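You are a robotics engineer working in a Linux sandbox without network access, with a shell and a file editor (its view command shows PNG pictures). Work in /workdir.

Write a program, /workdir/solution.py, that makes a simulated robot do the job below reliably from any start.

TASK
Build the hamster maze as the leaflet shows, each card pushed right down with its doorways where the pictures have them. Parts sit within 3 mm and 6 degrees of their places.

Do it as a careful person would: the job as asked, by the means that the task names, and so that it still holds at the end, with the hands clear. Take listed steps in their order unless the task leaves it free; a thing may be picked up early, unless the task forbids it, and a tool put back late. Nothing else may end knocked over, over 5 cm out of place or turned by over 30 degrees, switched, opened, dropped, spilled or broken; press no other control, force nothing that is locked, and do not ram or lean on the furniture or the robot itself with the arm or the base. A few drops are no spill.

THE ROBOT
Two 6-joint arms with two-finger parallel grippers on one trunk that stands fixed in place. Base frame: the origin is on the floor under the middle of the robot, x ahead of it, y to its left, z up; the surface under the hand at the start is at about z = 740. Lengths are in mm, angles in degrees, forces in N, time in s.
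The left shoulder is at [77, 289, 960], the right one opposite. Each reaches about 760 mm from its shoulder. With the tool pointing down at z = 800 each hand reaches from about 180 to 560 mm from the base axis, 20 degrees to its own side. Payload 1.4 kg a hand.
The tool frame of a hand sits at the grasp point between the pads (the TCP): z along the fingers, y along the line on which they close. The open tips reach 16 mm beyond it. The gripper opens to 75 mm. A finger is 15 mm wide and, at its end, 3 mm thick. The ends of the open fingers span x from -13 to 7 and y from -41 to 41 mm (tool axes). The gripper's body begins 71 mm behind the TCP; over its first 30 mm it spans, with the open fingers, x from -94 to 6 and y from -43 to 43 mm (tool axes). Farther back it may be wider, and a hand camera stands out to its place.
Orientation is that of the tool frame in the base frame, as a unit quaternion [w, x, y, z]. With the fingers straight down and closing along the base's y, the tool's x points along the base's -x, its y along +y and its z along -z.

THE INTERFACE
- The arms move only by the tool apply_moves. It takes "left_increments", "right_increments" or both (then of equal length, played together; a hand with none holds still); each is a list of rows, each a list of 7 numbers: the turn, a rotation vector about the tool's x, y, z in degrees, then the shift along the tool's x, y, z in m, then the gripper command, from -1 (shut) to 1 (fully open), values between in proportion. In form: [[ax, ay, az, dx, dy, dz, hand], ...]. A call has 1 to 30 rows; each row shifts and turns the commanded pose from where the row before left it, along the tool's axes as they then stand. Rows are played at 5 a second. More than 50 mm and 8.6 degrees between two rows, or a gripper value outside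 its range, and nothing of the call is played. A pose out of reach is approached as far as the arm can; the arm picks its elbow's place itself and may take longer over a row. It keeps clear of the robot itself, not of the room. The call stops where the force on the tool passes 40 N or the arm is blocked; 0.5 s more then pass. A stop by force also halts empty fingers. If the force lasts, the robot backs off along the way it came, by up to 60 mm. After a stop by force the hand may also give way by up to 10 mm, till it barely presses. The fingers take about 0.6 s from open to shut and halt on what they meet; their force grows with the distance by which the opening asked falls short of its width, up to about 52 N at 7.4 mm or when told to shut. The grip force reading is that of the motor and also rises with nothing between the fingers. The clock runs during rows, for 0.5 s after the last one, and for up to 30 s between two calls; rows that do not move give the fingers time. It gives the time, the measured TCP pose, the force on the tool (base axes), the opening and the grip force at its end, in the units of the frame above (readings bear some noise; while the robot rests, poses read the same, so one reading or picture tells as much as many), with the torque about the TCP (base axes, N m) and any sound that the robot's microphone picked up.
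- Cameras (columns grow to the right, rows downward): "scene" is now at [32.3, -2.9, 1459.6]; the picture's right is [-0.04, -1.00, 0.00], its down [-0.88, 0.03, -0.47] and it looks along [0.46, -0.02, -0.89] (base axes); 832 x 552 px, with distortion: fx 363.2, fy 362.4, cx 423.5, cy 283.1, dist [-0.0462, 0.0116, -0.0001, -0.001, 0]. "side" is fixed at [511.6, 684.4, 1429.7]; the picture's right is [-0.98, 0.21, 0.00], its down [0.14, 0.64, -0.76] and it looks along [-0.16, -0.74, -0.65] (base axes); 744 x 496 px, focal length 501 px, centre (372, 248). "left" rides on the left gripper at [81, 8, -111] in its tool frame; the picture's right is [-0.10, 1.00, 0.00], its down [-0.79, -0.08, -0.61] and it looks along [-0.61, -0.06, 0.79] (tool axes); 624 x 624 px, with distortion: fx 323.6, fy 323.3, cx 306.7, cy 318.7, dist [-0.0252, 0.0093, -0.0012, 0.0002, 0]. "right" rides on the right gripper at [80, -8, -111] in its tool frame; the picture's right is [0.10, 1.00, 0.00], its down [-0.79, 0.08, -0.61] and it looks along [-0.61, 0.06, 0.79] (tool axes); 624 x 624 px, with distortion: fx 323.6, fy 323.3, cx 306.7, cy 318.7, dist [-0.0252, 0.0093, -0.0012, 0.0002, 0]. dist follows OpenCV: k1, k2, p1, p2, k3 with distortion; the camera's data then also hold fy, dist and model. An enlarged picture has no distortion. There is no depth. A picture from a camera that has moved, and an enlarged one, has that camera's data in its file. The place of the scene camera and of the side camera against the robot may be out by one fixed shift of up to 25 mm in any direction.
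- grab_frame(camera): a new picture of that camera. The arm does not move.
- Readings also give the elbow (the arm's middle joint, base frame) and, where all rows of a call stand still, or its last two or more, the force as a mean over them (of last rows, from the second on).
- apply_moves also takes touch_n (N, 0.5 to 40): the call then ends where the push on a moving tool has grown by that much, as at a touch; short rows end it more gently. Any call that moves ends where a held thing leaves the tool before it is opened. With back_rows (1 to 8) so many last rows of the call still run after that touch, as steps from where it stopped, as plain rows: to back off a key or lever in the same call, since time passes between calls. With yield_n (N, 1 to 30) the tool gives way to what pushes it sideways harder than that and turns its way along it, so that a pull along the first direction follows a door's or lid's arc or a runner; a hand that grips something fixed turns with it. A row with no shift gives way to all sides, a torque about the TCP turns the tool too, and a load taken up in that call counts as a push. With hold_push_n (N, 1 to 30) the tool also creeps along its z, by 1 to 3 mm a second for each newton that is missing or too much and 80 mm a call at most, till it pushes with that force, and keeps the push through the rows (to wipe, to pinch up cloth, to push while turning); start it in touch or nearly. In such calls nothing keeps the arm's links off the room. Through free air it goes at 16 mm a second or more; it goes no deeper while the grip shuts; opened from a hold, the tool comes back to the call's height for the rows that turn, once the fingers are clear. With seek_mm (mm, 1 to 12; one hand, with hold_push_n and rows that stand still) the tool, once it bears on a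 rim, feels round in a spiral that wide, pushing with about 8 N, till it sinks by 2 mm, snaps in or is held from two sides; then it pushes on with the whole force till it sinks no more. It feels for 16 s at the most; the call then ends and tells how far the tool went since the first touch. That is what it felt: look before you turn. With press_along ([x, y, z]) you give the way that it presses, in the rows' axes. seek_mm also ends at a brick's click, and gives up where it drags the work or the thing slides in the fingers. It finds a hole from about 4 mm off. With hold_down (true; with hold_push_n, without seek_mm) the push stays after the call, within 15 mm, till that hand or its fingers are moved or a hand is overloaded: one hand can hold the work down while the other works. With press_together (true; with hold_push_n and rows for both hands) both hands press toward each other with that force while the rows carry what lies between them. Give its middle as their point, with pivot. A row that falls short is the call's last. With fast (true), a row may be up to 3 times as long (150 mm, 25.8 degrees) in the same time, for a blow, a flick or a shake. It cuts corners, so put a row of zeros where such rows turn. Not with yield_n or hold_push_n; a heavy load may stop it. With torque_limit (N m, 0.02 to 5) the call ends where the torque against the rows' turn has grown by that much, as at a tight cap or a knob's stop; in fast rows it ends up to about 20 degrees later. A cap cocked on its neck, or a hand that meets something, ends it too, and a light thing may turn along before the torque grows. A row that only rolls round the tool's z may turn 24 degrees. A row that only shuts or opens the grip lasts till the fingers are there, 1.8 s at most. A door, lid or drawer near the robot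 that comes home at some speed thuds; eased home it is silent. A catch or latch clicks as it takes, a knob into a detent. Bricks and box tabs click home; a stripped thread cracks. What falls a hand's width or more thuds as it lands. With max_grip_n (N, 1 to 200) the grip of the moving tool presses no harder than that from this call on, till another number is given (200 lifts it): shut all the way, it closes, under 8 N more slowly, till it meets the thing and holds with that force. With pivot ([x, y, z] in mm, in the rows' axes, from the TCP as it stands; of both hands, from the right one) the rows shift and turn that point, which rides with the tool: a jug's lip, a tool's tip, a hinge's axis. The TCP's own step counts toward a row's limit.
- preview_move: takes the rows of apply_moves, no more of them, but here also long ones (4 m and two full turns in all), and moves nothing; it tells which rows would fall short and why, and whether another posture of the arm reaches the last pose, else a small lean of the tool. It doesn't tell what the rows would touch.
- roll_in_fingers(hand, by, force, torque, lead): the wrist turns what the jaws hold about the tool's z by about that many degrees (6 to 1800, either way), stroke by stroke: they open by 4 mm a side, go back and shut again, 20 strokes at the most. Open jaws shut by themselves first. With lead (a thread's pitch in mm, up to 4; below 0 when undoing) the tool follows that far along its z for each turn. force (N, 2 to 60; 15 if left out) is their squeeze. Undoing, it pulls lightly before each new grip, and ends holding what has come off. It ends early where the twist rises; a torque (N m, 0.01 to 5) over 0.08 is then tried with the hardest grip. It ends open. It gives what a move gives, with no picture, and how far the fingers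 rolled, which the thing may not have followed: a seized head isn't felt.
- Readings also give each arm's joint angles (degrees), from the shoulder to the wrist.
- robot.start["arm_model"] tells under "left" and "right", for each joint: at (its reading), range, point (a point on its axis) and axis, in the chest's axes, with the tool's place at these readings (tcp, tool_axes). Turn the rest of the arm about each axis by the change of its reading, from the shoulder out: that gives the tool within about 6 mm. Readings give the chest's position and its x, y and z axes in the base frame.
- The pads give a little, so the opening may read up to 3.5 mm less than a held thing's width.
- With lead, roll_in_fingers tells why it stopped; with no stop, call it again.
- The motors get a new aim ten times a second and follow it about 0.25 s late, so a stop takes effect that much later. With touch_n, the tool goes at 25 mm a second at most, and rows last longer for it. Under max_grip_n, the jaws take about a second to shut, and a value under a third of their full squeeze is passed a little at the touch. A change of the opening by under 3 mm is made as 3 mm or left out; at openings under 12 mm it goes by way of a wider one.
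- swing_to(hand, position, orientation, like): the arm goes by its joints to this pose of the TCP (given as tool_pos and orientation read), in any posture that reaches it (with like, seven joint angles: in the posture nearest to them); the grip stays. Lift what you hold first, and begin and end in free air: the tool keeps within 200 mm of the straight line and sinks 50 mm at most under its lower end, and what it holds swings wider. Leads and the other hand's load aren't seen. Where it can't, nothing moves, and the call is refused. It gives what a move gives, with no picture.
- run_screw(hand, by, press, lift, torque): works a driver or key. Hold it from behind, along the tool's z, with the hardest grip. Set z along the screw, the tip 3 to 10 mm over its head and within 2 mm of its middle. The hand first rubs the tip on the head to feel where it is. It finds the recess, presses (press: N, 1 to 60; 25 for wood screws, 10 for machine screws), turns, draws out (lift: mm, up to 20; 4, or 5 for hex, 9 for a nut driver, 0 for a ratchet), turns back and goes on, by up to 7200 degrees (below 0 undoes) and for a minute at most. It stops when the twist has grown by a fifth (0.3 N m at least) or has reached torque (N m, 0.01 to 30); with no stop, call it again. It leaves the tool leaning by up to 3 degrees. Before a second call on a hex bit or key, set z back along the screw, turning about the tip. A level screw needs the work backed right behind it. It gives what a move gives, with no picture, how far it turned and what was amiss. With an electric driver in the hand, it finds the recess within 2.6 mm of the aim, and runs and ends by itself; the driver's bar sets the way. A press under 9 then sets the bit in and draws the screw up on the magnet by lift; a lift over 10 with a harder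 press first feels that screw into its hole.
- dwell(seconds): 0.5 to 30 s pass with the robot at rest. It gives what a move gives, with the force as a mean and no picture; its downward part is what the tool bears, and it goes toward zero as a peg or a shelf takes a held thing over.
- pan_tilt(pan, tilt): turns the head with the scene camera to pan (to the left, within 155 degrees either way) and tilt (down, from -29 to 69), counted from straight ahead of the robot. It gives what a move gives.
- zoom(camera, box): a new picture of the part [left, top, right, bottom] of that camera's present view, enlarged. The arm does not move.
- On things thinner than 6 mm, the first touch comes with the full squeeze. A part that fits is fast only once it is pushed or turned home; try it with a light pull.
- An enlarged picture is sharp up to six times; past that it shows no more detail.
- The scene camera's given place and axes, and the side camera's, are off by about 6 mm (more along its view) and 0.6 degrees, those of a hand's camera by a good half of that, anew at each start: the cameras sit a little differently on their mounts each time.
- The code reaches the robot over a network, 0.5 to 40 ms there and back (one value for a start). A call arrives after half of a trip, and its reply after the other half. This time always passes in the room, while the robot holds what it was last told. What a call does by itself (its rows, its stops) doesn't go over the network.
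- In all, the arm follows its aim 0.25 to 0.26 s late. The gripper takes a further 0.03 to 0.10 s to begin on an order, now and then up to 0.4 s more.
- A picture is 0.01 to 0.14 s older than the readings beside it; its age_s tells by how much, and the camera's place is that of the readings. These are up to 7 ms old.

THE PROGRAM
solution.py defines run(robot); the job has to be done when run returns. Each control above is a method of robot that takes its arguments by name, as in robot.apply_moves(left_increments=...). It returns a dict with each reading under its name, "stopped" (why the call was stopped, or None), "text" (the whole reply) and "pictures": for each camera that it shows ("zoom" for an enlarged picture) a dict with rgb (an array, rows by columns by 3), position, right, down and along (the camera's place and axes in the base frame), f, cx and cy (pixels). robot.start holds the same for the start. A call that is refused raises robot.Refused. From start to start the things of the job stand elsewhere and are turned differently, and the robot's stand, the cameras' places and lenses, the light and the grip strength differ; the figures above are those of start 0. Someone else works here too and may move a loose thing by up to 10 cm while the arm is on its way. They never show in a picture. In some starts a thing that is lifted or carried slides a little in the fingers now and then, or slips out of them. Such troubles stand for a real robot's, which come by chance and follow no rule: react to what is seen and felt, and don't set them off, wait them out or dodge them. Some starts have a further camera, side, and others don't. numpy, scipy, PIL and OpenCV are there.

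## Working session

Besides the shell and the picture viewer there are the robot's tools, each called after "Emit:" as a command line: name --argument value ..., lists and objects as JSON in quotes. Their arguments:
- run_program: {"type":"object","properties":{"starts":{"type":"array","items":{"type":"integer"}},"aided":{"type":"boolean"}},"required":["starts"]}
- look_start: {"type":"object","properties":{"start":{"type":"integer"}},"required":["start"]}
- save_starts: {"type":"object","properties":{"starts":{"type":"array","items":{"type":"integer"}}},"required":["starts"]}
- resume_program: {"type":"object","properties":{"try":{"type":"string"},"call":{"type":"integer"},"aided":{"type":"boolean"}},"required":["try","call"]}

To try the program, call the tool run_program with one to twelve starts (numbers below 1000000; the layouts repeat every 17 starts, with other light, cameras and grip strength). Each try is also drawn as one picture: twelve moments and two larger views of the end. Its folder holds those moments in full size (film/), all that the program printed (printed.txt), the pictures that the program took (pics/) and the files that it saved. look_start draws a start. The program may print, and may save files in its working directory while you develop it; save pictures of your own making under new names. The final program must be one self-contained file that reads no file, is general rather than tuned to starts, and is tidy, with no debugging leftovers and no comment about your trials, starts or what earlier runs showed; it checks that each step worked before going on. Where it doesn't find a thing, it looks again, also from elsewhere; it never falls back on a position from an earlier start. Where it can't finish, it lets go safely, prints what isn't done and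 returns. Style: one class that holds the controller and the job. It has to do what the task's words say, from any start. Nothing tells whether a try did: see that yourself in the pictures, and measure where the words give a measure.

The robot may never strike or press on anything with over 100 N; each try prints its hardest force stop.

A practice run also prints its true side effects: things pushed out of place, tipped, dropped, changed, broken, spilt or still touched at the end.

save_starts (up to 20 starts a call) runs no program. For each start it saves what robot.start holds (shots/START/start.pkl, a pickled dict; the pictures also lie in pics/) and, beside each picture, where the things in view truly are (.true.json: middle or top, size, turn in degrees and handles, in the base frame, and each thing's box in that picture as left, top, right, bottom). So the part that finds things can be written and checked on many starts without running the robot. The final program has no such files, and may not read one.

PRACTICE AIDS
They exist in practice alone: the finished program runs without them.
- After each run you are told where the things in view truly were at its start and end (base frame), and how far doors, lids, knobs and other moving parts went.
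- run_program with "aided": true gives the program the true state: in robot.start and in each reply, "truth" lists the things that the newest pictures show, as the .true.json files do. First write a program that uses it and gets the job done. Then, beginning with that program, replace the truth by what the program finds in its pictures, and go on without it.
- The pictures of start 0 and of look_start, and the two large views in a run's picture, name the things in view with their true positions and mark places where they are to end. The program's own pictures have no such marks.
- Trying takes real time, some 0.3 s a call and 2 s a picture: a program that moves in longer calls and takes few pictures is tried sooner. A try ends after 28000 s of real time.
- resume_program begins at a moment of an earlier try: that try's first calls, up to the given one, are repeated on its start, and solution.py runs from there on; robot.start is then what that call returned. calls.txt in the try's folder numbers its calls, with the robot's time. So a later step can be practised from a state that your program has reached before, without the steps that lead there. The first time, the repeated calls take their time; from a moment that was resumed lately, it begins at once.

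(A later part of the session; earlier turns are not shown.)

```bash
cd /workdir && cat src/g_see.py
```

```text
    # ------------------------------------------------------------ seeing

    def picture(self, camera, box=None):
        if box is None:
            return make_view(self.robot.grab_frame(camera=camera)["pictures"][camera])
        return make_view(self.robot.zoom(camera=camera, box=[int(edge) for edge in box])["pictures"]["zoom"])

    def enlarged(self, camera, view, point, span):
        """An enlarged picture of so many mm of a view round a point."""
        whole = np.array(view.rgb.shape[1::-1])
        half = whole / 2 * np.clip(span * scale_at(view, point) / whole[1], 1 / 6, 1)
        centre = np.clip(project(view, point), half, whole - half)
        closer = self.picture(camera, np.round([*centre - half, *centre + half]))
        closer.camera, closer.screen = view.camera @ inv(view.given) @ closer.camera, view.screen
        return closer

    def robot_shape(self, without=None):
        """The arms, hands and platform in the kit's frame."""
        bodies = [moved(self.arms[0].base, shape([PLATFORM]))]
        for arm in self.arms:
            if arm is not without:
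                true = arm.joints + joint_errors(arm, arm.joints, arm.errors)
                bodies += [moved(arm_mount(arm, arm.errors), arm_shape(arm.hand, true)), moved(tool_at(arm), hand_shape(arm.width))]
        return joined(bodies)

    def loads(self):
        return joined([moved(tool_at(arm) @ arm.hold, arm.held.shape) for arm in self.arms if arm.held])

    def find_mount(self, arm):
        """Where the hand's camera sits, from the outline of the open fingers against different backgrounds."""
        self.set_grip(arm, 75)
        views = [make_view(self.robot.start["pictures"][arm.hand])]
        given = inv(reading_pose(self.robot.start, arm.hand)) @ views[0].camera
        outline, spread = moved(inv(given), finger_outline(arm.width)), np.array([2, 2, 5, 0.3, 0.3, 0.3])
        trials = [shift(*offset) for offset in itertools.product(range(-9, 10), range(-9, 10), range(-20, 21, 2))]
        for posture in (POISED, PARKED, POISED + [25, 0, 0, 0, 0, 0]):
            self.play(arm, list(np.linspace(arm.joints, posture, 14)[1:]))
            views = [self.picture(arm.hand), views[0]]
            for view in views:
                view.camera = np.eye(4)
            starts = [search(view, outline, np.eye(4), trials, spread, 3, enough=0.93, count=12).pose for view in views]
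            fit = max((fit_edges(views, outline, start, spread, [4, 3, 2, 2]) for start in starts), key=lambda fit: fit.share)
            self.log("mount", arm.hand, fit.share, gap(np.eye(4), fit.pose))  #D
            if fit.share > 0.82:
                arm.mount = given @ inv(fit.pose)
                return
        raise self.Setback("the " + arm.hand + " camera does not show the fingers")

    def find_kit(self):
        """Find the board and the leaflet with the head's camera."""
        for arm in self.arms:
            arm.base = np.eye(4)
        kit = joined([self.maze, self.board] + [moved(part.pose, part.shape) for part in self.parts if not part.loose])
        for pan, tilt in ((3, 58), (20, 52), (-15, 52), (3, 68), (45, 50), (-45, 50)):
            self.robot.pan_tilt(pan=pan, tilt=tilt)
            self.robot.dwell(seconds=0.5)
            view = self.picture("scene")
            view.screen = self.robot_shape()
            fit = max((fit_edges([view], kit, shift(z=z) @ start, [20, 20, 15, 1, 1, 2], [12, 8, 6, 4, 3, 2, 2])
                       for z in (0, 15) for start in board_poses(view, 757)), key=lambda fit: fit.share)
            self.log("kit", fit.share, fit.pose[:3, 3], turn_vector(fit.pose))  #D
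            if fit.share > 0.6 and fit.count > 300:
                break
        else:
            raise self.Setback("the kit is not to be seen")
        level = pose(fit.pose[:3, 3]) @ spin(2, heading(fit.pose))
        for arm in self.arms:
            arm.base = inv(level)
        self.head_error = level @ inv(fit.pose)
        view.camera, view.screen = inv(fit.pose) @ view.camera, joined([self.robot_shape(), kit])
        trials = [shift(x, y, TABLE) @ spin(2, angle)
                  for x in range(150, 300, 8) for y in range(-200, 201, 8) for angle in range(-18, 19, 3)]
        leaflet = search(view, leaflet_shape(), shift(200, 0, TABLE), trials, np.array([8, 8, 0.3, 0.1, 0.1, 2]), 4, enough=0.85)
        self.log("leaflet", leaflet.share, leaflet.pose[:3, 3], heading(leaflet.pose))  #D
        stands = [leaflet.pose] if leaflet.share > 0.55 else [shift(165, y, TABLE) for y in (-200, 200)]
        self.room = solid(joined([moved(frame, leaflet_shape()) for frame in stands]))

    def overview(self, pan, tilt):
        """A picture from the head, with the camera's place corrected by the kit's edges."""
        self.robot.pan_tilt(pan=pan, tilt=tilt)
        self.robot.dwell(seconds=0.5)
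        view = self.picture("scene")
        view.camera, view.screen = self.arms[0].base @ self.head_error @ view.given, joined([self.robot_shape(), self.loads()])
        fit = fit_edges([view], self.landmarks(), np.eye(4), [6, 6, 6, 0.7, 0.7, 0.7], [6, 4, 3, 2, 2])
        self.log("overview", fit.share, fit.step)  #D
        if fit.share > 0.6:
            view.camera = inv(fit.pose) @ view.camera
        return view

    def look(self, arm):
        """A picture from a hand, with the camera's place corrected by the kit's edges; the arm's model learns from it."""
        covariance = foresee(arm)
        tool, view = tool_at(arm), self.picture(arm.hand)
        view.camera = tool @ arm.mount
        view.screen = joined([moved(tool, hand_shape(arm.width)), self.robot_shape(arm), self.loads()])
        fit = fit_kit(view, self.landmarks(), tool, covariance)
        found = inv(fit.pose) @ tool
        self.log("look", arm.hand, round(fit.share, 2), int(fit.count), gap(tool, found), fit.doubt[[0, 1, 2, 5]])  #D
        if fit.share > 0.58 and fit.count > 80:
            learn(arm, found, np.repeat([0.1 + 2 * fit.doubt[:3].max(), 0.03 + 2 * fit.doubt[3:].max()], 3))
            view.camera = found @ arm.mount
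        view.tool = view.camera @ inv(arm.mount)
        self.keep(arm, view)  #D
        return view

    def look_at(self, arm, part):
        """A hand's picture of a part, with all else as its screen."""
        view = self.look(arm)
        view.screen = joined([moved(view.tool, hand_shape(arm.width)), self.scenery(part)])
        return view

    def landmarks(self):
        """What a camera steers by: all that stands still, with the edges of what stands exactly."""
        return joined([self.maze, self.board, self.room] + [
            moved(part.pose, solid(part.shape) if part.loose or part.done else part.shape)
            for part in self.parts if part.pose is not None])

    def survey(self):
        """Give a first pose to the loose parts that have none, from enlarged pictures of the head."""
        missing = [part for part in self.parts if part.loose and part.pose is None]
        scores = {part.name: 0.5 for part in missing}
        for arm in self.arms:
            self.park(arm)
        for pan, tilt in ((3, 58), (35, 55), (-30, 55)):
            view = self.overview(pan, tilt)
            for y, x in itertools.product((260, -260), (-110, 130)):
                if min(scores.values()) > 0.8:
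                    return
                tile = self.enlarged("scene", view, (x, y, 0), 370)
                for part in missing:
                    scenery = self.scenery(part)
                    tile.screen = joined([self.robot_shape(), scenery])
                    for point in sightings(tile, part, self.things(part), (-260, -520), (270, 520), 5):
                        if scores[part.name] < 0.8 and all(size((point - other)[:2]) > 20 for other in self.ruled_out):
                            for fit in locate(tile, part, point, relief_of(scenery))[:1]:
                                self.log("sighting", part.name, point, fit.score, apply(fit.pose, part.middle))  #D
                                if fit.score > scores[part.name]:
                                    part.pose, scores[part.name] = fit.pose, fit.score

    def viewpoint(self, part, avoid):
        """The arm and the tool pose that show a part best, from another side than the poses to avoid.

        A part in its seat is seen from low down, which tells its height.
        """
        point, scenery = apply(part.pose, part.middle if part.loose else (0, 0, part.top)), self.scenery(part)
        tools = np.array([pose(point) @ spin(2, yaw) @ spin(1, lean) @ DOWN @ shift(z=-far)
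                          for yaw in range(0, 360, 20) for lean in (-45, -30, -15, 0, 15) for far in (80, 120)])
        tools = tools[headroom(relief_of(scenery), carried(tools, hand_points(75)), 15).min(1) > 15]
        options = [(np.inf, None, None)]
        for arm in self.arms:
            for tool, joints, leeway in zip(tools, *joints_for(arm, tools)):
                if leeway > 10 and body_room(arm, joints, 75) > 20:
                    camera = tool @ arm.mount
                    cost = 12 * hidden(camera[:3, 3], apply(part.pose, part.core), scenery).mean() + size(camera[:3, 3] - point) / 40
                    cost += 4 * unit(camera[:3, 3]) @ camera[:3, 2] + 40 / leeway + abs(joints[5]) / 60 + 3 * tool[2, 2]
                    cost += shunning(arm, joints) + (0 if part.loose else 8 * unit(camera[:3, 3] - point)[2])
                    options.append((cost + sum(6 * max(0, tool[:3, 0] @ other[:3, 0]) for other in avoid), arm, tool))
        return min(options, key=lambda option: option[0])[1:]

    def examine(self, arm, part):
        """An enlarged picture of a loose part at or near its last place, and the poses that it may have there."""
        view, point = self.look_at(arm, part), apply(part.pose, part.middle)
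        spots = sightings(view, part, self.things(part), np.round(point[:2] - 120), np.round(point[:2] + 120), 3)
        for spot in [point] + sorted((spot for spot in spots if size(spot - point) > 12), key=lambda spot: size(spot - point)):
            closer = self.enlarged(arm.hand, view, spot, part.span)
            fits = locate(closer, part, spot, relief_of(self.scenery(part)))
            self.log("examine", part.name, spot, *[x for fit in fits[:1] for x in (fit.share, int(fit.count), fit.cover, apply(fit.pose, part.middle), fit.pose[:3, 2])], [(round(float(f.score), 2), round(float(np.degrees(np.arccos(f.pose[2, 2].clip(-1, 1)))))) for f in fits])  #D
            if fits and fits[0].score > 0.6 and fits[0].cover > 0.2:
                return closer, fits
        return view, []

    def study(self, part):
        """Look at a loose part from side after side, until one pose fits clearly best; tells whether it is there."""
        tried, views = [], []
        for attempt in range(3):
            arm, tool = self.viewpoint(part, tried)
            if not arm or attempt == 2 and not views:
                break
            tried.append(tool)
            self.approach(arm, tool, 0)
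            self.set_grip(arm, 75)
            view, fits = self.examine(arm, part)
            if fits:
                scores = np.array([fit.score + sum(refine(other, part, fit.pose, 1.5).score for other in views) for fit in fits])
                views.append(view)
                part.pose = fits[scores.argmax()].pose
                self.log("study", scores)  #D
                if (scores > scores.max() - 0.12).sum() == 1:
                    break
        return bool(views)

    def find_standing(self, part):
        """Look for a card or the flag in its rack and in its seat, from two sides; tells whether it is in either."""
        slides = range(-96, 97, 8) if part.feet.max() > 30 else (0,)
        turns = range(-180, 180, 15) if part.swivel > 1 else (0,)
        for frame, moves in ((part.home, [shift(x) for x in slides]), (part.goal, [shift(z=z) for z in range(0, 50, 6)])):
            part.pose, tried = frame, [frame, frame @ spin(2, 180)]
            for _ in range(2):
                arm, tool = self.viewpoint(part, tried)
                if arm:
                    tried.append(tool)
                    self.approach(arm, tool, 0)
                    trials = [frame @ move @ spin(2, angle) @ spin(0, tilt) for move in moves for angle in turns for tilt in RACK_TILTS]
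                    fit = search(self.look_at(arm, part), part.shape, frame, trials, np.array([4, 0.5, 3, 2, 1, 2 * part.swivel]), 4)
                    self.log("standing?", fit.share, fit.count, gap(frame, fit.pose))  #D
                    if fit.share > 0.65 and not fit.blind:
                        part.pose = fit.pose
                        return True
        part.pose = None
        return False

    def find(self, part):
        """Make sure of where a part is, and of how a loose one lies."""
        if not part.loose:
            part.known = self.find_standing(part)
            if part.known:
                return
        for _ in range(4 * part.loose):
            if part.pose is None:
                self.survey()
            if part.pose is None:
                break
            if self.study(part):
                part.known, self.ruled_out = True, []
                return
            self.ruled_out.append(apply(part.pose, part.middle))
            part.pose = None
        raise self.Setback("the " + part.name + " is not to be found")

    def follow(self, arm, part):
        """Look again at a part that is about to be taken, and correct the pose of a loose one."""
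        view = self.look_at(arm, part)
        if part.loose:
            view = self.enlarged(arm.hand, view, apply(part.pose, part.middle), part.span)
            fit = polish(view, part, refine(view, part, part.pose, 2))
            part.known = fit.blind or fit.share > 0.55 or fit.share > 0.35 and fit.cover > 0.3
            self.log("follow", round(fit.share, 2), int(fit.count), round(fit.cover, 2), gap(part.pose, fit.pose)[[0, 1, 5]])  #D
        else:
            fit = fit_racked(view, part)
            part.known = fit.blind or fit.share > 0.42
            self.log("standing", round(fit.share, 2), int(fit.count), fit.step, fit.doubt)  #D
        if not part.known:
            raise self.Setback("the " + part.name + " is not where it was")
        if part.loose and not fit.blind:
            part.pose = wary(view, part.pose, fit.pose, part.middle)

    def fit_hold(self, arm, view, holds):
        """Fit the loose part in a hand, from some poses that it may have there; tells whether it was seen well."""
        part, fits = arm.held, []
        start = pose(apply(view.tool @ holds[0], part.middle))
        closer = self.enlarged(arm.hand, view, start[:3, 3], part.span * 0.9)
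        for hold in holds:
            placed = inv(start) @ view.tool @ hold
            fit = fit_edges([closer], moved(placed, part.shape), start, [1.5, 1.5, 0.4, 3, 3, 4],
                            reaches_at(scale_at(closer, start[:3, 3]), 2.5))
            fit.hold = inv(view.tool) @ wary(closer, start, fit.pose, np.zeros(3)) @ placed
            fits.append(fit)
            self.log("gripped", round(fit.share, 2), int(fit.count), fit.step, fit.doubt, gap(inv(holds[0]), inv(fit.hold)))  #D
        fit = max(fits, key=lambda fit: fit.share)
        arm.hold = fit.hold
        return not fit.blind and fit.share > 0.45

    def take_hold(self, arm, part, grasp):
        """Find how a part that has just been gripped sits in the fingers, and lift it.

        The fingers centre a part between them, and turn it square to their faces unless they have it by two corners.
        """
        view = self.look_at(arm, part)
        if not part.loose:
            part.pose = fit_racked(view, part).pose
        before = inv(view.tool) @ part.pose
        squared = inv(grasp @ nudge(gap(grasp, inv(before)) * [1, 0, 1, 0, 1, 0]))
        centred = pose(apply(squared, part.middle) - apply(before, part.middle)) @ before
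        holds = squared, blend(squared, centred, 0.5), centred
        arm.held, arm.held_width, arm.hold, part.pose = part, arm.width, squared, None
        seen = not part.loose or self.fit_hold(arm, view, holds)
        sunk = -headroom(relief_of(self.scenery()), apply(view.tool @ arm.hold, part.skin), 1).min()
        self.rise(arm, max(35 if seen else 60, sunk + 15))
        if not seen:
            self.fit_hold(arm, self.look_at(arm, part), holds)
        self.watch(arm)

    def lookout(self, arm, point):
        """Bring a free hand to where its camera sees a point from the hand's own side; tells whether it could."""
        side, relief = SIDES[arm.hand], relief_of(self.scenery())
        y = side * max(side * apply(arm.base, (0, 300 * side, 0))[1], side * point[1] + 320)
        for back, z in itertools.product((60, 140, 220, 0), (280, 330)):
            eye = np.array([point[0] - back, y, z])
            sight = unit(point - eye)
            aimed = spin(2, np.degrees(np.arctan2(sight[1], sight[0]))) @ spin(1, np.degrees(np.arcsin(-sight[2])) - 40)
            tool = pose(eye) @ aimed @ DOWN @ pose(-arm.mount[:3, 3])
            joints, leeway = joints_for(arm, tool)
            room = min(body_room(arm, joints, arm.width), headroom(relief, apply(tool, hand_points(arm.width)), 15).min())
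            if leeway > 10 and room > 20:
                if size(joints - arm.joints) > 8:
                    self.travel(arm, joints)
                return True
        return False

    def side_view(self, part, frame, helper=None):
        """An enlarged picture of a part at a pose: from the head, or from a free hand if the part faces that way."""
        point = apply(frame, part.middle)
        if helper and not part.loose and abs(frame[1, 1]) > 0.7 and self.lookout(helper, point):
            camera, view, robot = helper.hand, self.look(helper), self.robot_shape(helper)
            robot = joined([robot, moved(view.tool, hand_shape(helper.width))])
        else:
            camera, view, robot = "scene", self.overview(3, 58), self.robot_shape()
        closer = self.enlarged(camera, view, point, 90 + 2 * part.feet.max())
        fit = fit_edges([closer], self.landmarks(), np.eye(4), [1.5] * 3 + [0.2] * 3, reaches_at(scale_at(closer, point), 3), point)
        self.log("side view", camera, round(fit.share, 2), int(fit.count), fit.step, fit.doubt[:3])  #D
        closer.camera, closer.screen = inv(fit.pose) @ closer.camera, joined([robot, self.scenery(part)])
        self.keep_side(closer, part, frame)  #D
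        return closer

    def watch(self, arm, closely=False):
        """Look at the kit and at the part in the hand, which may have slid down or turned; gives the part's pose.

        The hand's own camera sees that part end on, and so shows only a gross slide; closely adds a view from the side.
        """
        part = arm.held
        views = [self.look_at(arm, part)] + ([self.side_view(part, tool_at(arm) @ arm.hold, self.other(arm))] if closely else [])
        tool = views[0].tool
        hanging = tool @ pose(FINGERTIP * (not part.loose)) @ spin(1, np.degrees(np.arctan2(-tool[2, 0], -tool[2, 2])))
        body = moved(inv(hanging) @ tool @ arm.hold, part.shape)
        firm = [1, 0.3, 1, 0.5, 1, part.swivel] if closely else [0.05, 0.3, 0.05, 0.4, 0.05, 0.4]
        still = fit_edges(views, body, hanging, firm, (5, 4, 3, 2, 2))
        starts = [(0, 0)] + list(itertools.product((-3, 3, 10), (-6, 0, 6))) * bool(closely and still.share < 0.8)
        slid = max((fit_edges(views, body, hanging @ shift(z=z) @ spin(1, pitch), [0.3 if part.loose else 3, 0.3, 4, 0.4, 6, firm[5]],
                              (14, 10, 6, 4, 3, 2, 2)) for z, pitch in starts), key=lambda fit: fit.share)
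        apart = np.abs(np.subtract(*(project(views[-1], apply(fit.pose, body.points)) for fit in (slid, still)))).max()
        has_slid = slid.share > still.share + (0.05 if closely else 0.15) and apart > 2.5 and slid.count > 25
        self.log("closely" if closely else "held", round(still.share, 2), int(still.count), still.step, "slid", round(slid.share, 2), int(slid.count), gap(hanging, slid.pose)[[0, 2, 4]], apart, "SLID" if has_slid else "")  #D
        if has_slid or still.share > 0.5 and (closely or not part.loose):
            arm.hold = inv(tool) @ (slid if has_slid else still).pose @ inv(hanging) @ tool @ arm.hold
        self.truth(arm, tool)  #D
        return tool @ arm.hold
```

```bash
cd /workdir && cat src/e_parts.py
```

```text
# ---------------------------------------------------------------- the parts, in the leaflet's order
# A part has its pose, its goal, the turns that leave it looking the same (twins), its feet, the height over
# its goal at which it meets its seat (rim), and the miss along its x and y that the seat takes (slack).
# A loose part also has the ways in which it can rest, and those in which it may be set down on the way (stands).

FINGERTIP = np.array([1.0, 0, 16])
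MOVE_COST = 6.0
TIGHT, BARRED = 7.0, 100.0
SKEW = np.array([3, 1.5, 8, 5, 11])
TIP_CORNERS = np.array([(6.0, 0, 15), (-4, 0, 15)])
HOVER = 6.0
GENTLE = 9.0
PATIENCE = 14
SIGHT_LINE = np.linspace((4, 0, 0), (81, 0, -111), 40)
STOPS = [(0, 0, FLOOR), (-42, 10, FLOOR), (30, 25, FLOOR), (-70, 330, 0), (0, 335, 0), (-110, -200, 0), (-110, -300, 0)]


def grasp_at(frame, lean, reach, width, cost):
    """A grasp: the tool's pose in the part's frame, closing along a frame's y with the tips so far past its origin."""
    return Bag(tool=frame @ spin(1, lean) @ DOWN @ shift(z=reach) @ pose(-FINGERTIP), width=width, cost=cost)


def top_grasps(height, places, depths, yaw=0, width=4, cost=0):
    """Grasps on the top of a card: by its faces, or turned by a yaw."""
    return [grasp_at(shift(x, 0, height - depth) @ spin(2, yaw + flip), lean, 0, width, cost + abs(x) / 30 + (max(depths) - depth) / 6)
            for flip in (0, 180) for x in places for depth in depths for lean in range(-50, 56, 5)]


def ring_grasps(frame, reaches, width, cost):
    """Whole rings of 36 grasps round a frame's y."""
    return [grasp_at(frame, lean, reach, width, cost + (max(reaches) - reach) / 4)
            for reach in reaches for lean in range(0, 360, 10)]


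def new_part(name, body, start, goal, half, rim, slack, grasps, **more):
    top = corners_of(body)[..., 2].max()
    feet = np.array([(x * half[0], y * half[1], 0) for x in (-1, 1) for y in (-1, 1)])
    if start is not None:
        palms = carried(np.array([grasp.tool for grasp in grasps]), palm_points())
        grasps = [grasp for grasp, palm in zip(grasps, palms) if distances(palm, body).min() > 5]
    usual = dict(twins=np.eye(4)[None], squeeze=200, skin=body.points[::2], entry=np.zeros(3),
                 middle=corners_of(body).mean((0, 1)), core=body.points[body.points[:, 2] > top - 25][::3],
                 seating=[1, 0.4, 3, 0.6, 1.5, 0.2], swivel=0.5)
    return Bag(name=name, shape=body, pose=start, goal=goal, feet=feet, rim=rim, slack=np.array(slack), grasps=grasps,
               top=top, rise=max(45, rim + 20), home=start, loose=start is None, known=start is not None, done=False,
               patience=PATIENCE,
               **{**usual, **more})


def loose_part(name, body, goal, half, slack, grasps, middle, rests, stands, twin_step, **more):
    return new_part(name, body, None, goal, half, 3.55, slack, grasps, middle=np.array(middle, float),
                    rests=[rest @ inv(pose(middle)) for rest in rests], stands=stands,
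                    twins=np.array([spin(2, angle) for angle in range(0, 360, twin_step)]), **more)


def cup():
    def rings(profile, count):
        return np.array([start for radius, z in profile for start, _ in circle(0, 0, radius, z, count)])
    grasps = [grasp for z in (11, 15) for grasp in ring_grasps(shift(z=z), (0, 4, 8), 30.5, 0)]
    grasps += ring_grasps(shift(z=11) @ spin(0, 90), (-7.5, -5, 0), 22, 3)
    rests = [np.eye(4), spin(0, 180)] + [spin(2, yaw) @ spin(0, roll) for roll in (88, 45, 135) for yaw in range(0, 360, 15)]
    return loose_part("purple cup", cup_shape(), shift(*RING, FLOOR), (0, 0), (2.5, 2.5), grasps, (0, 0, 11), rests, rests[:26], 15,
                      skin=rings([(13.6, 0), (14.8, 1.5), (15, 8), (15.25, 14.5), (15.5, 21), (14.2, 22)], 16),
                      core=rings(itertools.product((6, 12), (4, 11, 19)), 8), paint=cup_purple, rarely_upturned=0.12, span=190, squeeze=GENTLE)


def hurdle(name, y):
    grasps = [grasp for x in (0, -8, 8, -16, 16) for grasp in ring_grasps(shift(x, 0, 9), (-2, 1, 4), 12, x * x / 120)]
    grasps += ring_grasps(shift(z=9) @ spin(2, 90), (-2, 1, 4), 44, 0.5)
    grasps += [grasp for x in (0, -16, 16) for roll in (90, -90)
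               for grasp in ring_grasps(shift(x, 0, 9) @ spin(0, roll), (1, 3), 18, 0.5 + x * x / 120)]
    rests = [spin(2, yaw) @ spin(1, pitch) @ spin(0, roll)
             for pitch, rolls in ((0, (0, 45, 90, 135, 180)), (22, (0, 90, -90, 180)), (45, (0, 90, -90, 180)), (90, (0,)))
             for roll in rolls for yaw in range(0, 180 if pitch == roll % 180 == 0 else 360, 12)]
    stands = [spin(2, yaw) @ spin(0, roll) for roll in (0, 90, -90, 180) for yaw in range(0, 180, 15)]
    skin = [(x, s * y, z) for x in np.linspace(-22, 22, 15) for s in (1, -1) for y, z in ((5, 0), (6, 1.5), (6, 8.5), (6, 15.5), (4, 18))]
    core = itertools.product(np.linspace(-19, 19, 9), (-3.5, 3.5), (3, 9, 15))
    return loose_part(name, hurdle_shape(), shift(0, y, FLOOR) @ spin(2, 90), (22, 5), (0.8, 1.7), grasps, (0, 0, 9), rests, stands,
                      180, skin=np.array(skin), core=np.array(list(core)), paint=hurdle_paint, rarely_upturned=0, span=95, squeeze=20)


def flag(start, goal):
    """The flag turns freely on its pole, so it is taken only where the fingers keep well clear of its pennant."""
    pennant = np.array([(x, 0, z) for x in range(4, 40) for z in range(86, 113, 2) if abs(z - 99) <= (40 - x) * 13 / 36])
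    grasps = []
    for yaw, z, lean in itertools.product(range(-60, 61, 5), (66, 70, 78), range(-60, 1, 5)):
        grasp = grasp_at(spin(2, yaw) @ shift(z=z), lean, 1, 8, abs(z - 70) / 20)
        x, y, along = apply(inv(grasp.tool), pennant).T
        back = np.interp(along, FINGER[::-1, 0], FINGER[::-1, 1]) + 0.7
        clear = np.maximum(0.75 * (back - x), along - 15)[np.abs(y) > 2.8].min(initial=5)
        grasp.cost += 1.5 * max(0, 5 - clear)
        grasps += [grasp] * bool(clear > 2.5)
    return new_part("flag", flag_shape(), start, goal, (0, 0), 27.5, (1.5, 1.5), grasps, seating=[1, 1, 3, 2, 2, 8], swivel=6)


def kit_parts():
    across, parts = spin(2, -90), [cup(), hurdle("right hurdle", -93), hurdle("left hurdle", 93)]
    for name, y, x, doors in (("blue", 190, -31, (-93, 31, 93)), ("yellow", 252, 31, (-93, -31, 93))):
        parts.append(new_part(name + " card", card_shape(121, 56, doors, top_slits=(-62, 0, 62)), shift(15, y),
                              shift(x, 0, FLOOR) @ across, (121, 2), 56, (1, 2), top_grasps(56, range(-60, 61, 15), (16, 22))))
    for name, y, seat, doors in (("pink", -232, 62, (-62, 62)), ("white", -284, 0, (0, 62)), ("orange", -180, -62, (-62,))):
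        parts.append(new_part(name + " card", card_shape(90, 56, doors, low_slits=(-31, 31)), shift(35, y),
                              shift(0, seat, FLOOR), (90, 2), 56, (1, 2), top_grasps(56, range(-56, 57, 7), (12, 16, 20))))
    for name, x, side in (("green", 75, -1), ("red", 0, 1)):
        parts.append(new_part(name + " gate", card_shape(24, 76), shift(x, -345) @ across,
                              shift(side * 98.5, -side * 93, FLOOR) @ across, (24, 2), 56, (1.5, 2),
                              top_grasps(76, range(-12, 13, 6), (12, 16)) + top_grasps(76, (0,), (13, 16), 90, 48, 20),
                              entry=np.array([2.0 * side, 0, 0])))
    return parts + [flag(shift(100, 345) @ across, shift(*SOCKET, FLOOR) @ across)]


def hand_points(width):
    return np.vstack([finger_points(width), palm_points()])


def tool_costs(arm, relief, tools, openings, rise):
    """Cost of a hand at each tool pose, with the fingers so wide and room to rise; from BARRED up it can't be there."""
    openings = np.broadcast_to(openings, tools.shape[:-2])
    costs = np.full(openings.shape, np.inf)
    live = (tools[..., 2, 2] < -0.3) & (np.abs(tools[..., 2, 1]) < 0.36)
    joints = np.zeros((2, *openings.shape, 6))
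    joints[:, live], leeway = joints_for(arm, np.array([tools[live], shift(z=rise) @ tools[live]]))
    costs[live] = np.where(leeway.min(0) > 7, 40 / leeway.min(0).clip(7) + shunning(arm, joints[0, live]), np.inf)
    costs[live] += 5 * (1 + tools[live][:, 2, 2])
    live = np.isfinite(costs)
    costs[live] += 2.5 * (headroom(relief, carried(tools[live], SIGHT_LINE), 1).min(-1) < 0)
    costs[live] += 6 * np.maximum(0, 0.5 - tools[live][:, 2, :3] @ unit(SIGHT_LINE[-1]))
    for opening in np.unique(openings[live]):
        places, skin = np.argwhere(live & (openings == opening)), hand_points(opening)
        for k in range(0, len(places), 2000):
            chosen = places[k:k + 2000]
            room = body_room(arm, joints[(slice(2), *chosen.T)], opening).min(0)
            costs[tuple(chosen.T)] += np.where(room > 3, np.maximum(0, 20 - room) / 5, np.inf)
            chosen = chosen[room > 3]
            points = carried(tools[tuple(chosen.T)], skin)
            for wide, high, cost in ((8, 2.5, 0.5), (5, 2, 1.2), (3, 1.5, 3), (2, 1.2, 5), (1, 1, 8), (0, 0.5, BARRED)):
                close = headroom(relief, points, wide).min(-1) < high
                chosen, points = chosen[close], points[close]
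                costs[tuple(chosen.T)] += cost
            costs[tuple(chosen.T)] += 4 * (headroom(relief, points, 2) < 0.5).sum(-1)
    return costs


def grasp_costs(arm, relief, frames, grasps, gape, rise):
    """Cost of each grasp on a part at each pose, with the fingers so much wider than the part."""
    tools = np.asarray(frames)[..., None, :, :] @ np.array([grasp.tool for grasp in grasps])
    return tool_costs(arm, relief, tools, np.array([grasp.width for grasp in grasps]) + gape, rise)


def skewed(part, tools, widths, skews):
    """Grasps that are shifted along their x and z and turned about their three axes at the fingertips.

    Gives the tools, centred on what then lies between the fingers, the span of that, and the cost of a poor grip.
    """
    moves = spin(0, skews[:, 2]) @ spin(1, skews[:, 3]) @ spin(2, skews[:, 4])
    moves[:, :3, 3] = FINGERTIP - moves[:, :3, :3] @ FINGERTIP + np.insert(skews[:, :2], 1, 0, axis=1)
    faces = carried(np.linalg.inv(tools), part.skin)[..., 1] / (widths[:, None] / 2 - 1)
    tools = tools @ moves
    x, y, z = np.moveaxis(carried(np.linalg.inv(tools), part.skin), -1, 0)
    depth = np.min([16 - z, 7 - x, x - np.interp(z, FINGER[::-1, 0], FINGER[::-1, 1])], 0)
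    bite = np.min([np.where(side * faces > 1, depth, 0).max(1) for side in (1, -1)], 0)
    low, high = np.where(depth > -1.5, y, 0).min(1), np.where(depth > -1.5, y, 0).max(1)
    tools[:, :3, 3] += tools[:, :3, 1] * (low + high)[:, None] / 2
    costs = 4 * np.maximum(0, 4.5 - bite)**2 + np.abs(skews[:, 2]) * (0.1 + widths / 90) + np.abs(skews[:, 4]) / 5
    return tools, np.ceil(high - low), np.where((bite > 2) & (np.abs(skews) < 2.5 * SKEW).all(1), costs, np.inf)


def standing(part, rotation, spot):
    """Pose of a part that is turned so and stands on a spot."""
    return pose(spot - apply(rotation, part.middle) * [1, 1, 0] - [0, 0, apply(rotation, part.skin)[:, 2].min()]) @ rotation


def misses(feet, frame, goal):
    """How far a part's feet are at a pose from where a goal has them, in the goal's axes."""
    return apply(inv(goal) @ frame, feet) - feet


def least(values):
    return np.unravel_index(values.argmin(), values.shape)


def seat_costs(arm, part, relief, grasps):
    return 1.3 * grasp_costs(arm, relief, part.goal @ part.twins, grasps, 2, part.rise - 8)


def stopovers(arms, part, relief):
    """Poses in which a loose part can be set down, the cost from each to its goal, and that of each arm's grasps."""
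    stops = np.array([standing(part, rotation, spot) for spot in STOPS for rotation in part.stands])
    stops = stops[headroom(relief, carried(stops, part.skin), 14).min(1) > -0.5]
    there = np.array([grasp_costs(arm, relief, stops[:, None] @ part.twins, part.grasps, 9, 25).min(1) for arm in arms])
    rings = there.reshape(*there.shape[:2], -1, 36)
    tipped = np.min([np.roll(rings, k, -1) + k * k for k in range(-2, 3)], 0).reshape(there.shape)
    onward = direct = np.array([seat_costs(arm, part, relief, part.grasps).min(0) for arm in arms])
    for _ in range(4):
        costs = (there + [grasp.cost for grasp in part.grasps] + onward[:, None]).min((0, 2)) + MOVE_COST
        onward = np.minimum(direct, (tipped + costs[:, None]).min(1))
    return stops, costs, onward


def tight_pick(arm, part, relief, onward):
    """The cheapest skewed grasp on a part in a tight spot: drawn at random, and narrowed round by round."""
    chance = np.random.default_rng(part.patience)
    tools = part.twins[:, None] @ np.array([grasp.tool for grasp in part.grasps])
    upward, leeway = (part.pose @ tools)[..., 2, :3], joints_for(arm, part.pose @ tools)[1]
    kinds = np.argwhere((upward[..., 2] < -0.5) & (np.abs(upward[..., 1]) < 0.36) & (leeway > -25) & (onward < BARRED))
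    skews, best = np.zeros((len(kinds), 5)), Bag(cost=np.inf)
    for share, count in ((1, 30000), (0.5, 6000), (0.4, 4000), (0.25, 3000), (0.15, 3000), (0.1, 2000)):
        if len(kinds):
            drawn = chance.integers(len(kinds), size=count)
            kinds, skews = kinds[drawn], skews[drawn] + share * SKEW * chance.normal(size=(count, 5))
            widths = np.array([grasp.width for grasp in part.grasps])[kinds[:, 1]]
            chosen, spans, costs = skewed(part, tools[tuple(kinds.T)], widths, skews)
            live = np.isfinite(costs)
            costs[live] += onward[kinds[live, 1]] + tool_costs(arm, relief, part.pose @ chosen[live], spans[live] + 5, 25)
            order = np.argsort(costs)[:np.isfinite(costs).sum()]
            order = order[np.sort(np.unique(kinds[order], axis=0, return_index=True)[1])][:round(10 + 40 * share)]
            kinds, skews = kinds[order], skews[order]
            if len(order) and costs[order[0]] < best.cost:
                twin, grasp = part.twins[kinds[0, 0]], part.grasps[kinds[0, 1]]
                best = Bag(cost=costs[order[0]], arm=arm, twin=twin, grasp=grasp, tool=inv(twin) @ chosen[order[0]], span=spans[order[0]])
                best.skew = skews[0]  #D
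    return best


def best_pick(arms, part, relief):
    """The arm and grasp that begin the cheapest chain of moves to a part's goal."""
    first = np.array([grasp_costs(arm, relief, part.pose @ part.twins, part.grasps, 5, 25) for arm in arms])
    onward = np.array([seat_costs(arm, part, relief, part.grasps).min(0) for arm in arms])
    if part.loose and (first + onward[:, None]).min() > min(first.min(), TIGHT) + MOVE_COST + 2:
        onward = stopovers(arms, part, relief)[2]
    onward = onward + [grasp.cost for grasp in part.grasps]
    a, twin, g = least(first + onward[:, None])
    grasp = part.grasps[g]
    moves = [Bag(cost=first[a, twin, g] + onward[a, g], arm=arms[a], twin=part.twins[twin], grasp=grasp, tool=grasp.tool, span=grasp.width)]
    if part.loose and first[a, twin, g] > TIGHT:
        moves += [tight_pick(arm, part, relief, costs) for arm, costs in zip(arms, onward)]
    return min(moves, key=lambda move: move.cost)


def best_place(arms, arm, relief, seat):
    """Where to put the part in a hand, as it is held: at its goal, or else at a stop, tipped a little if need be."""
    part, grasp = arm.held, Bag(tool=inv(arm.hold), width=arm.width + 1)
    costs = seat_costs(arm, part, relief, [grasp])[:, 0] + (0 if seat else np.inf)
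    places = [Bag(cost=costs.min(), pose=part.goal @ part.twins[costs.argmin()], rest=None)]
    if part.loose and costs.min() > MOVE_COST + 4:
        stops, onward, _ = stopovers(arms, part, relief)
        frames, middle = stops[:, None] @ part.twins, pose(apply(arm.hold, part.middle))
        for angle in range(-20, 21, 10):
            tipped = grasp.tool @ middle @ spin(1, angle) @ inv(middle)
            costs = grasp_costs(arm, relief, frames, [Bag(tool=tipped, width=grasp.width)], 9, 25)[..., 0] + onward[:, None]
            rest = frames[least(costs)]
            frame = rest @ tipped @ arm.hold
            lift = apply(rest, part.skin)[:, 2].min() - apply(frame, part.skin)[:, 2].min()
            places.append(Bag(cost=costs.min() + angle**2 / 100, pose=shift(z=lift) @ frame, rest=rest))
    return min(places, key=lambda place: place.cost)


def widest_gape(relief, tool, width, least_one):
    """The widest opening beyond a width at which the fingers keep clear of all, up to 22 mm."""
    def room(gape, wide):
        return headroom(relief, apply(tool, hand_points(width + gape)), wide).min()

    return max([least_one] + [gape for gape in (6, 9, 12, 16, 22) if room(gape, 3) >= min(0.5, room(0, 0))])
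```

```bash
cd /workdir && cat src/f_class.py src/y_run.py; cat dev/hook.py; cat Q; cat dev/full.py
```

```text
# ---------------------------------------------------------------- the job


class MazeBuilder:
    """Moves the arms, looks through the cameras and builds the maze part by part."""

    class Setback(Exception):
        """A step that did not work."""

    def __init__(self, robot):
        self.robot = robot
        self.arms = [new_arm(hand) for hand in SIDES]
        self.parts = kit_parts()
        self.maze, self.board, self.room = maze_shape(), board_shape(), shape()
        self.head_error, self.ruled_out, self.latest = np.eye(4), [], None
        for arm in self.arms:
            arm.joints = arm.aim = reading_joints(robot.start, arm.hand)
            arm.width = robot.start[arm.hand + "_gripper_width"]

    # ------------------------------------------------------------ moving

    def note(self, arm, reply, path=()):
        """Take in the readings after a path; the joints trail their motors by the gears' play."""
        motors = reading_joints(reply, arm.hand)
        for joints in [*(motors + step - path[-1] for step in path), motors]:
            arm.joints = np.clip(arm.joints, joints - PLAY, joints + PLAY)
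        arm.slack, arm.width = (arm.joints - motors) / PLAY, reply[arm.hand + "_gripper_width"]

    def swing(self, arm, aim):
        """Set the joints' aim outright, which sheds the drift of the rows; gives the reply, or None if refused."""
        tool = forward(arm.hand, aim)
        try:
            reply = self.robot.swing_to(hand=arm.hand, position=tool[:3, 3].tolist(), like=np.insert(aim, 2, 0).tolist(),
                                        orientation=np.roll(Rotation.from_matrix(tool[:3, :3]).as_quat(), 1).tolist())
        except self.robot.Refused as refusal:  #D
            self.log("REFUSED", refusal)  #D
            return None  #D
        except self.robot.Refused:
            return None
        arm.aim = aim
        return reply

    def send(self, arm, aims, **options):
        """Play joint aims as rows, or a single one as a swing; gives the reply and whether all were played."""
        aims = np.clip(aims, np.maximum(JOINT_LOW + 1, [-180, -180, 29, -180, -180, -180]), JOINT_HIGH - 1)
        reply = self.swing(arm, aims[0]) if len(aims) == 1 else None
        if reply and not reply["stopped"]:
            return reply, True
        rows, last = [], forward(arm.hand, arm.aim)
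        for aim in aims:
            whole = gap(last, forward(arm.hand, aim))
            count = int(max(size(whole[:3]) / 42, size(whole[3:]) / 7.5)) + 1
            for joints in np.linspace(arm.aim, aim, count + 1)[1:]:
                step, last = gap(last, forward(arm.hand, joints)), forward(arm.hand, joints)
                rows.append([*step[3:], *step[:3] / 1000, arm.grip])
            arm.aim = aim
        for k in range(0, len(rows), 30):
            if not (reply and reply["stopped"]):
                reply = self.robot.apply_moves(**{arm.hand + "_increments": np.array(rows[k:k + 30]).tolist()}, **options)
            if reply["stopped"] or "as far as the arm can" in reply["text"]:
                self.log("SHORT", arm.hand, reply["stopped"], [l for l in reply["text"].split("\n") if " as far" in l])  #D
                arm.aim = reading_joints(reply, arm.hand)
                return self.swing(arm, arm.aim) or reply, False
        return reply, True

    def play(self, arm, path, free=True, insist=0.0):
        """Follow a path of joint angles, with each aim leading by its joint's friction.

        In free air the friction is learnt anew; insist is how much more of its lead a joint that lags may keep.
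        """
        start = last = arm.joints
        lag = np.clip(arm.aim - start, arm.friction[0] - insist, arm.friction[1] + insist)
        low, high, aims = np.minimum(arm.friction[0], lag), np.maximum(arm.friction[1], lag), []
        lag = np.where((np.array(path) == start).all(0), 0, lag)
        for joints in path:
            lag, last = np.clip(lag + (8 if len(path) > 1 else 80) * (joints - last), low, high), joints
            aims.append(joints + lag)
        reply, whole = self.send(arm, aims)
        self.note(arm, reply, path)
        self.trace(arm, path, start, free, reply)  #D
        if arm.held and arm.width < arm.held_width - 2:
            raise self.Setback("the " + arm.held.name + " has slipped out of the fingers")
        whole = whole and not (free and len(path) > 1 and tool_at(arm)[2, 3] > tool_at(arm, path[-1])[2, 3] + BLOCKED)
        if free and whole:
            run = path[-1] - [start, *path][-min(3, len(path)) - 1]
            for row, sign in enumerate((-1, 1)):
                went = (sign * run > (0.3 if len(path) > 1 else 0.02)) & ((sign * (arm.joints - start) > 0.25) | (len(path) == 1))
                found = sign * np.clip(sign * (arm.aim - arm.joints), 0.3 * FRICTION, 2 * FRICTION)
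                arm.friction[row] += 0.35 * went * (found - arm.friction[row])
        return whole

    def set_grip(self, arm, width, **options):
        arm.grip = float(np.clip(width / 37.5 - 1, -1, 1))
        self.note(arm, self.send(arm, [arm.aim] * 3, **options)[0])

    def stroke(self, arm, target, step=5.0, **options):
        """Go straight up or down to a tool pose, along the upright line through it."""
        above = tool_at(arm)[2, 3] - target[2, 3]
        heights = np.linspace(above, 0, int(abs(above) / step) + 2)[1:]
        return self.play(arm, joints_for(arm, np.array([shift(z=z) @ target for z in heights]))[0], **options)

    def descend(self, arm, target, allowed, step=5.0):
        """Come over a tool pose as exactly as is allowed, and go down to it through free air."""
        over = shift(z=tool_at(arm)[2, 3] - target[2, 3]) @ target
        if joints_for(arm, over)[1] > 5:
            self.settle(arm, over, pose(FINGERTIP), allowed)
        if not any(self.stroke(arm, target, step) for _ in range(2)):
            raise self.Setback("the " + arm.hand + " hand has met something on its way down")

    def things(self, without=None):
        """All that stands on and about the board, other than the maze."""
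        return joined([self.room] + [moved(part.pose, part.shape) for part in self.parts
                                     if part.pose is not None and part is not without])

    def scenery(self, without=None):
        return solid(joined([self.maze, self.board, self.things(without)]))

    def hand_skin(self, arm):
        """Points on a hand and on what it holds, in the tool's frame."""
        return np.vstack([hand_points(arm.width)] + ([apply(arm.hold, arm.held.skin)] if arm.held else []))

    def lifted(self, arm, joints, rise):
        """Joint angles that hold the tool higher, drawn toward the shoulder as far as the reach demands."""
        tool = tool_at(arm, joints)
        inward = unit((arm_mount(arm, arm.errors) @ [60, 300 * SIDES[arm.hand], 0, 1] - tool[:, 3])[:2])
        options, leeway = joints_for(arm, np.array([shift(*inward * k, rise) @ tool for k in range(0, 121, 10)]))
        return options[np.argmax(leeway > 8)] if rise and leeway.max() > 8 else joints - [0, rise / 7, 0, 0, 0, 0]

    def route(self, arm, goal):
        """A path to joint angles that keeps the hand and its load over everything, or the best there is."""
        relief = relief_of(self.scenery())
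        skin = self.hand_skin(arm)
        routes = []
        for first, second in sorted(itertools.product((0, 30, 70, 120), repeat=2), key=sum):
            stops = [arm.joints, self.lifted(arm, arm.joints, first), self.lifted(arm, goal, second), goal]
            path = [joints for a, b in chain(stops) if size(b - a) > 0.01
                    for joints in np.linspace(a, b, int(size((b - a) * [8, 8, 7, 5, 5, 4]) / 10) + 2)[1:]]
            points = carried(np.array([tool_at(arm, joints) for joints in [arm.joints, *path, goal]]), skin)
            away = np.minimum(*(np.linalg.norm(points - end, axis=-1) for end in (points[0], points[-1])))
            room = np.select([away < 25, away < 50], [headroom(relief, points, wide) for wide in (0, 5)],
                             headroom(relief, points, 12))
            shortfall = max(0, (np.minimum(14, away / 4) - room)[away > 8].max(initial=0))
            tight = body_room(arm, np.array([arm.joints, *path, goal]), arm.width)
            shortfall += max(0, min(15, tight[0], tight[-1]) - tight.min()) / 2
            routes.append((shortfall, len(routes), path or [goal]))
            if not shortfall:
                break
        shortfall, _, path = min(routes)
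        self.log("route", len(routes), round(shortfall, 1), len(path))  #D
        if shortfall > 10:
            raise self.Setback("there is no free way for the " + arm.hand + " hand")
        return path

    def travel(self, arm, goal):
        """Go to joint angles; an arm that is stopped twice tries from a pose in the open."""
        for stop in (goal, goal, POISED, goal):
            path = self.route(arm, stop)
            if self.play(arm, path[1:-3:2] + path[-3:]) and stop is goal:
                return
        raise self.Setback("the " + arm.hand + " arm is blocked")

    def other(self, arm):
        return self.arms[arm is self.arms[0]]

    def park(self, arm):
        if size(arm.joints - PARKED) > 6:
            self.travel(arm, PARKED)

    def approach(self, arm, target, rise):
        """Go to a safe height over a tool pose, with the other arm out of the way."""
        self.park(self.other(arm))
        self.latest = arm, joints_for(arm, target)[0]
        room = headroom(relief_of(self.scenery()), apply(target, self.hand_skin(arm)), 15).min()
        self.travel(arm, self.lifted(*self.latest, np.clip(15 - room, rise, 95)))

    def settle(self, arm, target, point, allowed, dip=False, rounds=6):
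        """Bring a point of the tool to where a tool pose has it, by the few joints that pay their scatter.

        allowed is the miss that counts as one: shifts and turns in the axes of the point's frame. With dip,
        a miss along the arc of the shoulder counts only by its height.
        """
        for _ in range(rounds):
            slopes, weights = slopes_of(lambda joints: tool_at(arm, joints) @ point, arm.joints), np.eye(6)
            if dip:
                weights[:, 2] = np.where(np.arange(6) == 2, 1, -slopes[:, 1] / slopes[2, 1])
            weights /= allowed[:, None]
            slopes, miss = weights @ slopes, weights @ gap(tool_at(arm) @ point, target @ point)
            choices = []
            for used in map(np.array, itertools.product((False, True), repeat=6)):
                step = used * np.linalg.solve((slopes * used).T @ (slopes * used) + 0.01 * np.eye(6), (slopes * used).T @ miss)
                choices.append((size(miss - slopes @ step)**2 + 0.7 * size(slopes * SCATTER * used)**2, tuple(step)))
            cost, step = min(choices)
            if cost > size(miss)**2 - 0.5 or not self.play(arm, [arm.joints + step], insist=4):
                return


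def run(robot):
    MazeBuilder(robot).build()

import pickle,time,traceback,os
np.set_printoptions(precision=2,suppress=True,linewidth=220)
_TC={};MazeBuilder.STEPS=range(9);MazeBuilder.PRESS=False;_TR={};_NEW=[];_F=open('log.txt','w');_K=[];_T=[];_t0=time.time()
def _log(self,*a): print('%4d'%getattr(self,'_n',0),*[round(float(x),2) if isinstance(x,(float,np.floating)) else x for x in a],flush=True,file=_F)
def _keep(self,arm,view):
    _K.append(dict(n=self._n,pic=self._p,hand=arm.hand,camera=view.camera,tool=view.tool,width=arm.width,held=arm.held and self.parts.index(arm.held) if False else next((i for i,p in enumerate(self.parts) if p is arm.held),None),hold=arm.hold,poses=[p.pose for p in self.parts],joints=arm.joints,errors=arm.errors,mount=arm.mount))
    for name,c,t in _NEW:
        if any(a.held and a.held.name.split()[0 if 'hurdle' not in a.held.name else 1] in name and size(c-(tool_at(a)@a.hold)[:3,3])<90 for a in self.arms): continue
        old=[o for o in _TR.setdefault(name,[]) if np.abs(o[0]-c).max()<1.5 and abs(o[1][0]-t['yaw'])<2 and abs(o[1][1]-t['tilt'])<2]
        if not old:
            if len(_TR[name])>('hurdle' in name): self.log('   TRUE',name,c,'yaw',t['yaw'],'tilt',t['tilt'],'foot',t['foot_top_z'][0]-757)
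            _TR[name]=_TR[name][-2 if 'hurdle' in name else 99:]+[(c,(t['yaw'],t['tilt']))]
def _truth(self,arm,tool):
    for name,c,t in _NEW:
        if arm.held.name.split()[0 if 'hurdle' not in arm.held.name else 1] in name:
            P=tool@arm.hold;m=apply(P,arm.held.middle if arm.held.loose else [18,0,57.5] if arm.held.name=='flag' else arm.held.shape.middles[0])
            if size(c-m)<40: self.log('   TRUE held minus est',c-m,'tilt',t['tilt'],'est',np.degrees(np.arccos(P[2,2].clip(-1,1))))
def _keep_side(self,view,part,frame): _K.append(dict(_K[-1],n=self._n,pic=self._p,camera=view.camera,side=True,screen=vars(view.screen),frame=frame,part=[i for i,p in enumerate(self.parts) if p is part][0]))
MazeBuilder.truth=_truth;MazeBuilder.keep_side=_keep_side
def _trace(self,arm,path,start,free,reply):
    _T.append(dict(n=self._n,hand=arm.hand,start=start,goal=path[-1],steps=len(path),end=arm.joints,aim=arm.aim,free=free,friction=arm.friction.copy(),F=reply[arm.hand+'_force']))
MazeBuilder.MAXSET=3;MazeBuilder.MAXT=1500;_S=[]
def _setback(self):
    _S.append(1)
    if len(_S)>=self.MAXSET: raise RuntimeError('too many setbacks')
MazeBuilder.setback=_setback;MazeBuilder.log=_log;MazeBuilder.keep=_keep;MazeBuilder.trace=_trace
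class _Spy:
    def __init__(s,robot): s.r=robot;s.start=robot.start;s.Refused=robot.Refused;MazeBuilder._n=0;MazeBuilder._p=0
    def __getattr__(s,name):
        def call(**kw):
            if time.time()-_t0>MazeBuilder.MAXT: raise RuntimeError('too long')
            t=time.time();r=getattr(s.r,name)(**kw);_TC[name]=_TC.get(name,0)+time.time()-t;MazeBuilder._n+=1
            if r['pictures']: MazeBuilder._p+=1
            if r['pictures'] and 'truth' in r:
                o=np.array([t for t in s.start['truth'] if 'blue' in t['name']][0]['centre'])-[15,190,0];_NEW[:]=[(t['name'],np.array(t['centre'])-[o[0],o[1],757],t) for t in r['truth'] if 'yaw' in t]
            snd=[l for l in r['text'].split('\n') if 'sound' in l or 'microphone' in l or 'left the' in l]
            if r.get('stopped'): print('STOPPED',MazeBuilder._n,r['stopped'],file=_F)
            if snd: print('SOUND',MazeBuilder._n,snd,file=_F)
            return r
        return call
_run=run
def run(robot):
    try: _run(_Spy(robot))
    except (RuntimeError,MazeBuilder.Setback) as e: print('ABORT',e)
    except Exception: print(traceback.format_exc()[-700:])
    finally: pickle.dump((_K,_T),open('log.pkl','wb'));print('real',round(time.time()-_t0),'cpu',round(time.process_time()),{k:round(v) for k,v in _TC.items()});print('\n'*0)
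#!/bin/bash
# one line per move
./L $1 | awk '$2=="PICK"{printf "\n%s %s %s %s",$1,$3,$4,($4=="left"||$4=="right")?$5:$5" "$6} $2=="CAUGHT"{printf " C@%s",$1} $2=="IN"{printf " IN%s",($NF=="True")?"":"(high)"} $2=="set"{printf " set"} $2=="pressed"{printf " p%s",$3} $2=="placed"{printf " %s %s",$3,$4} $2=="SETBACK"||$1=="STOPPED"||$1=="SOUND"||$2=="SHORT"||$2=="REFUSED"{printf "\n   !! %s\n",substr($0,1,150)} /SLID/{printf " SLID@%s",$1} END{print ""}'
MazeBuilder.MAXT=3300;MazeBuilder.MAXSET=5
```

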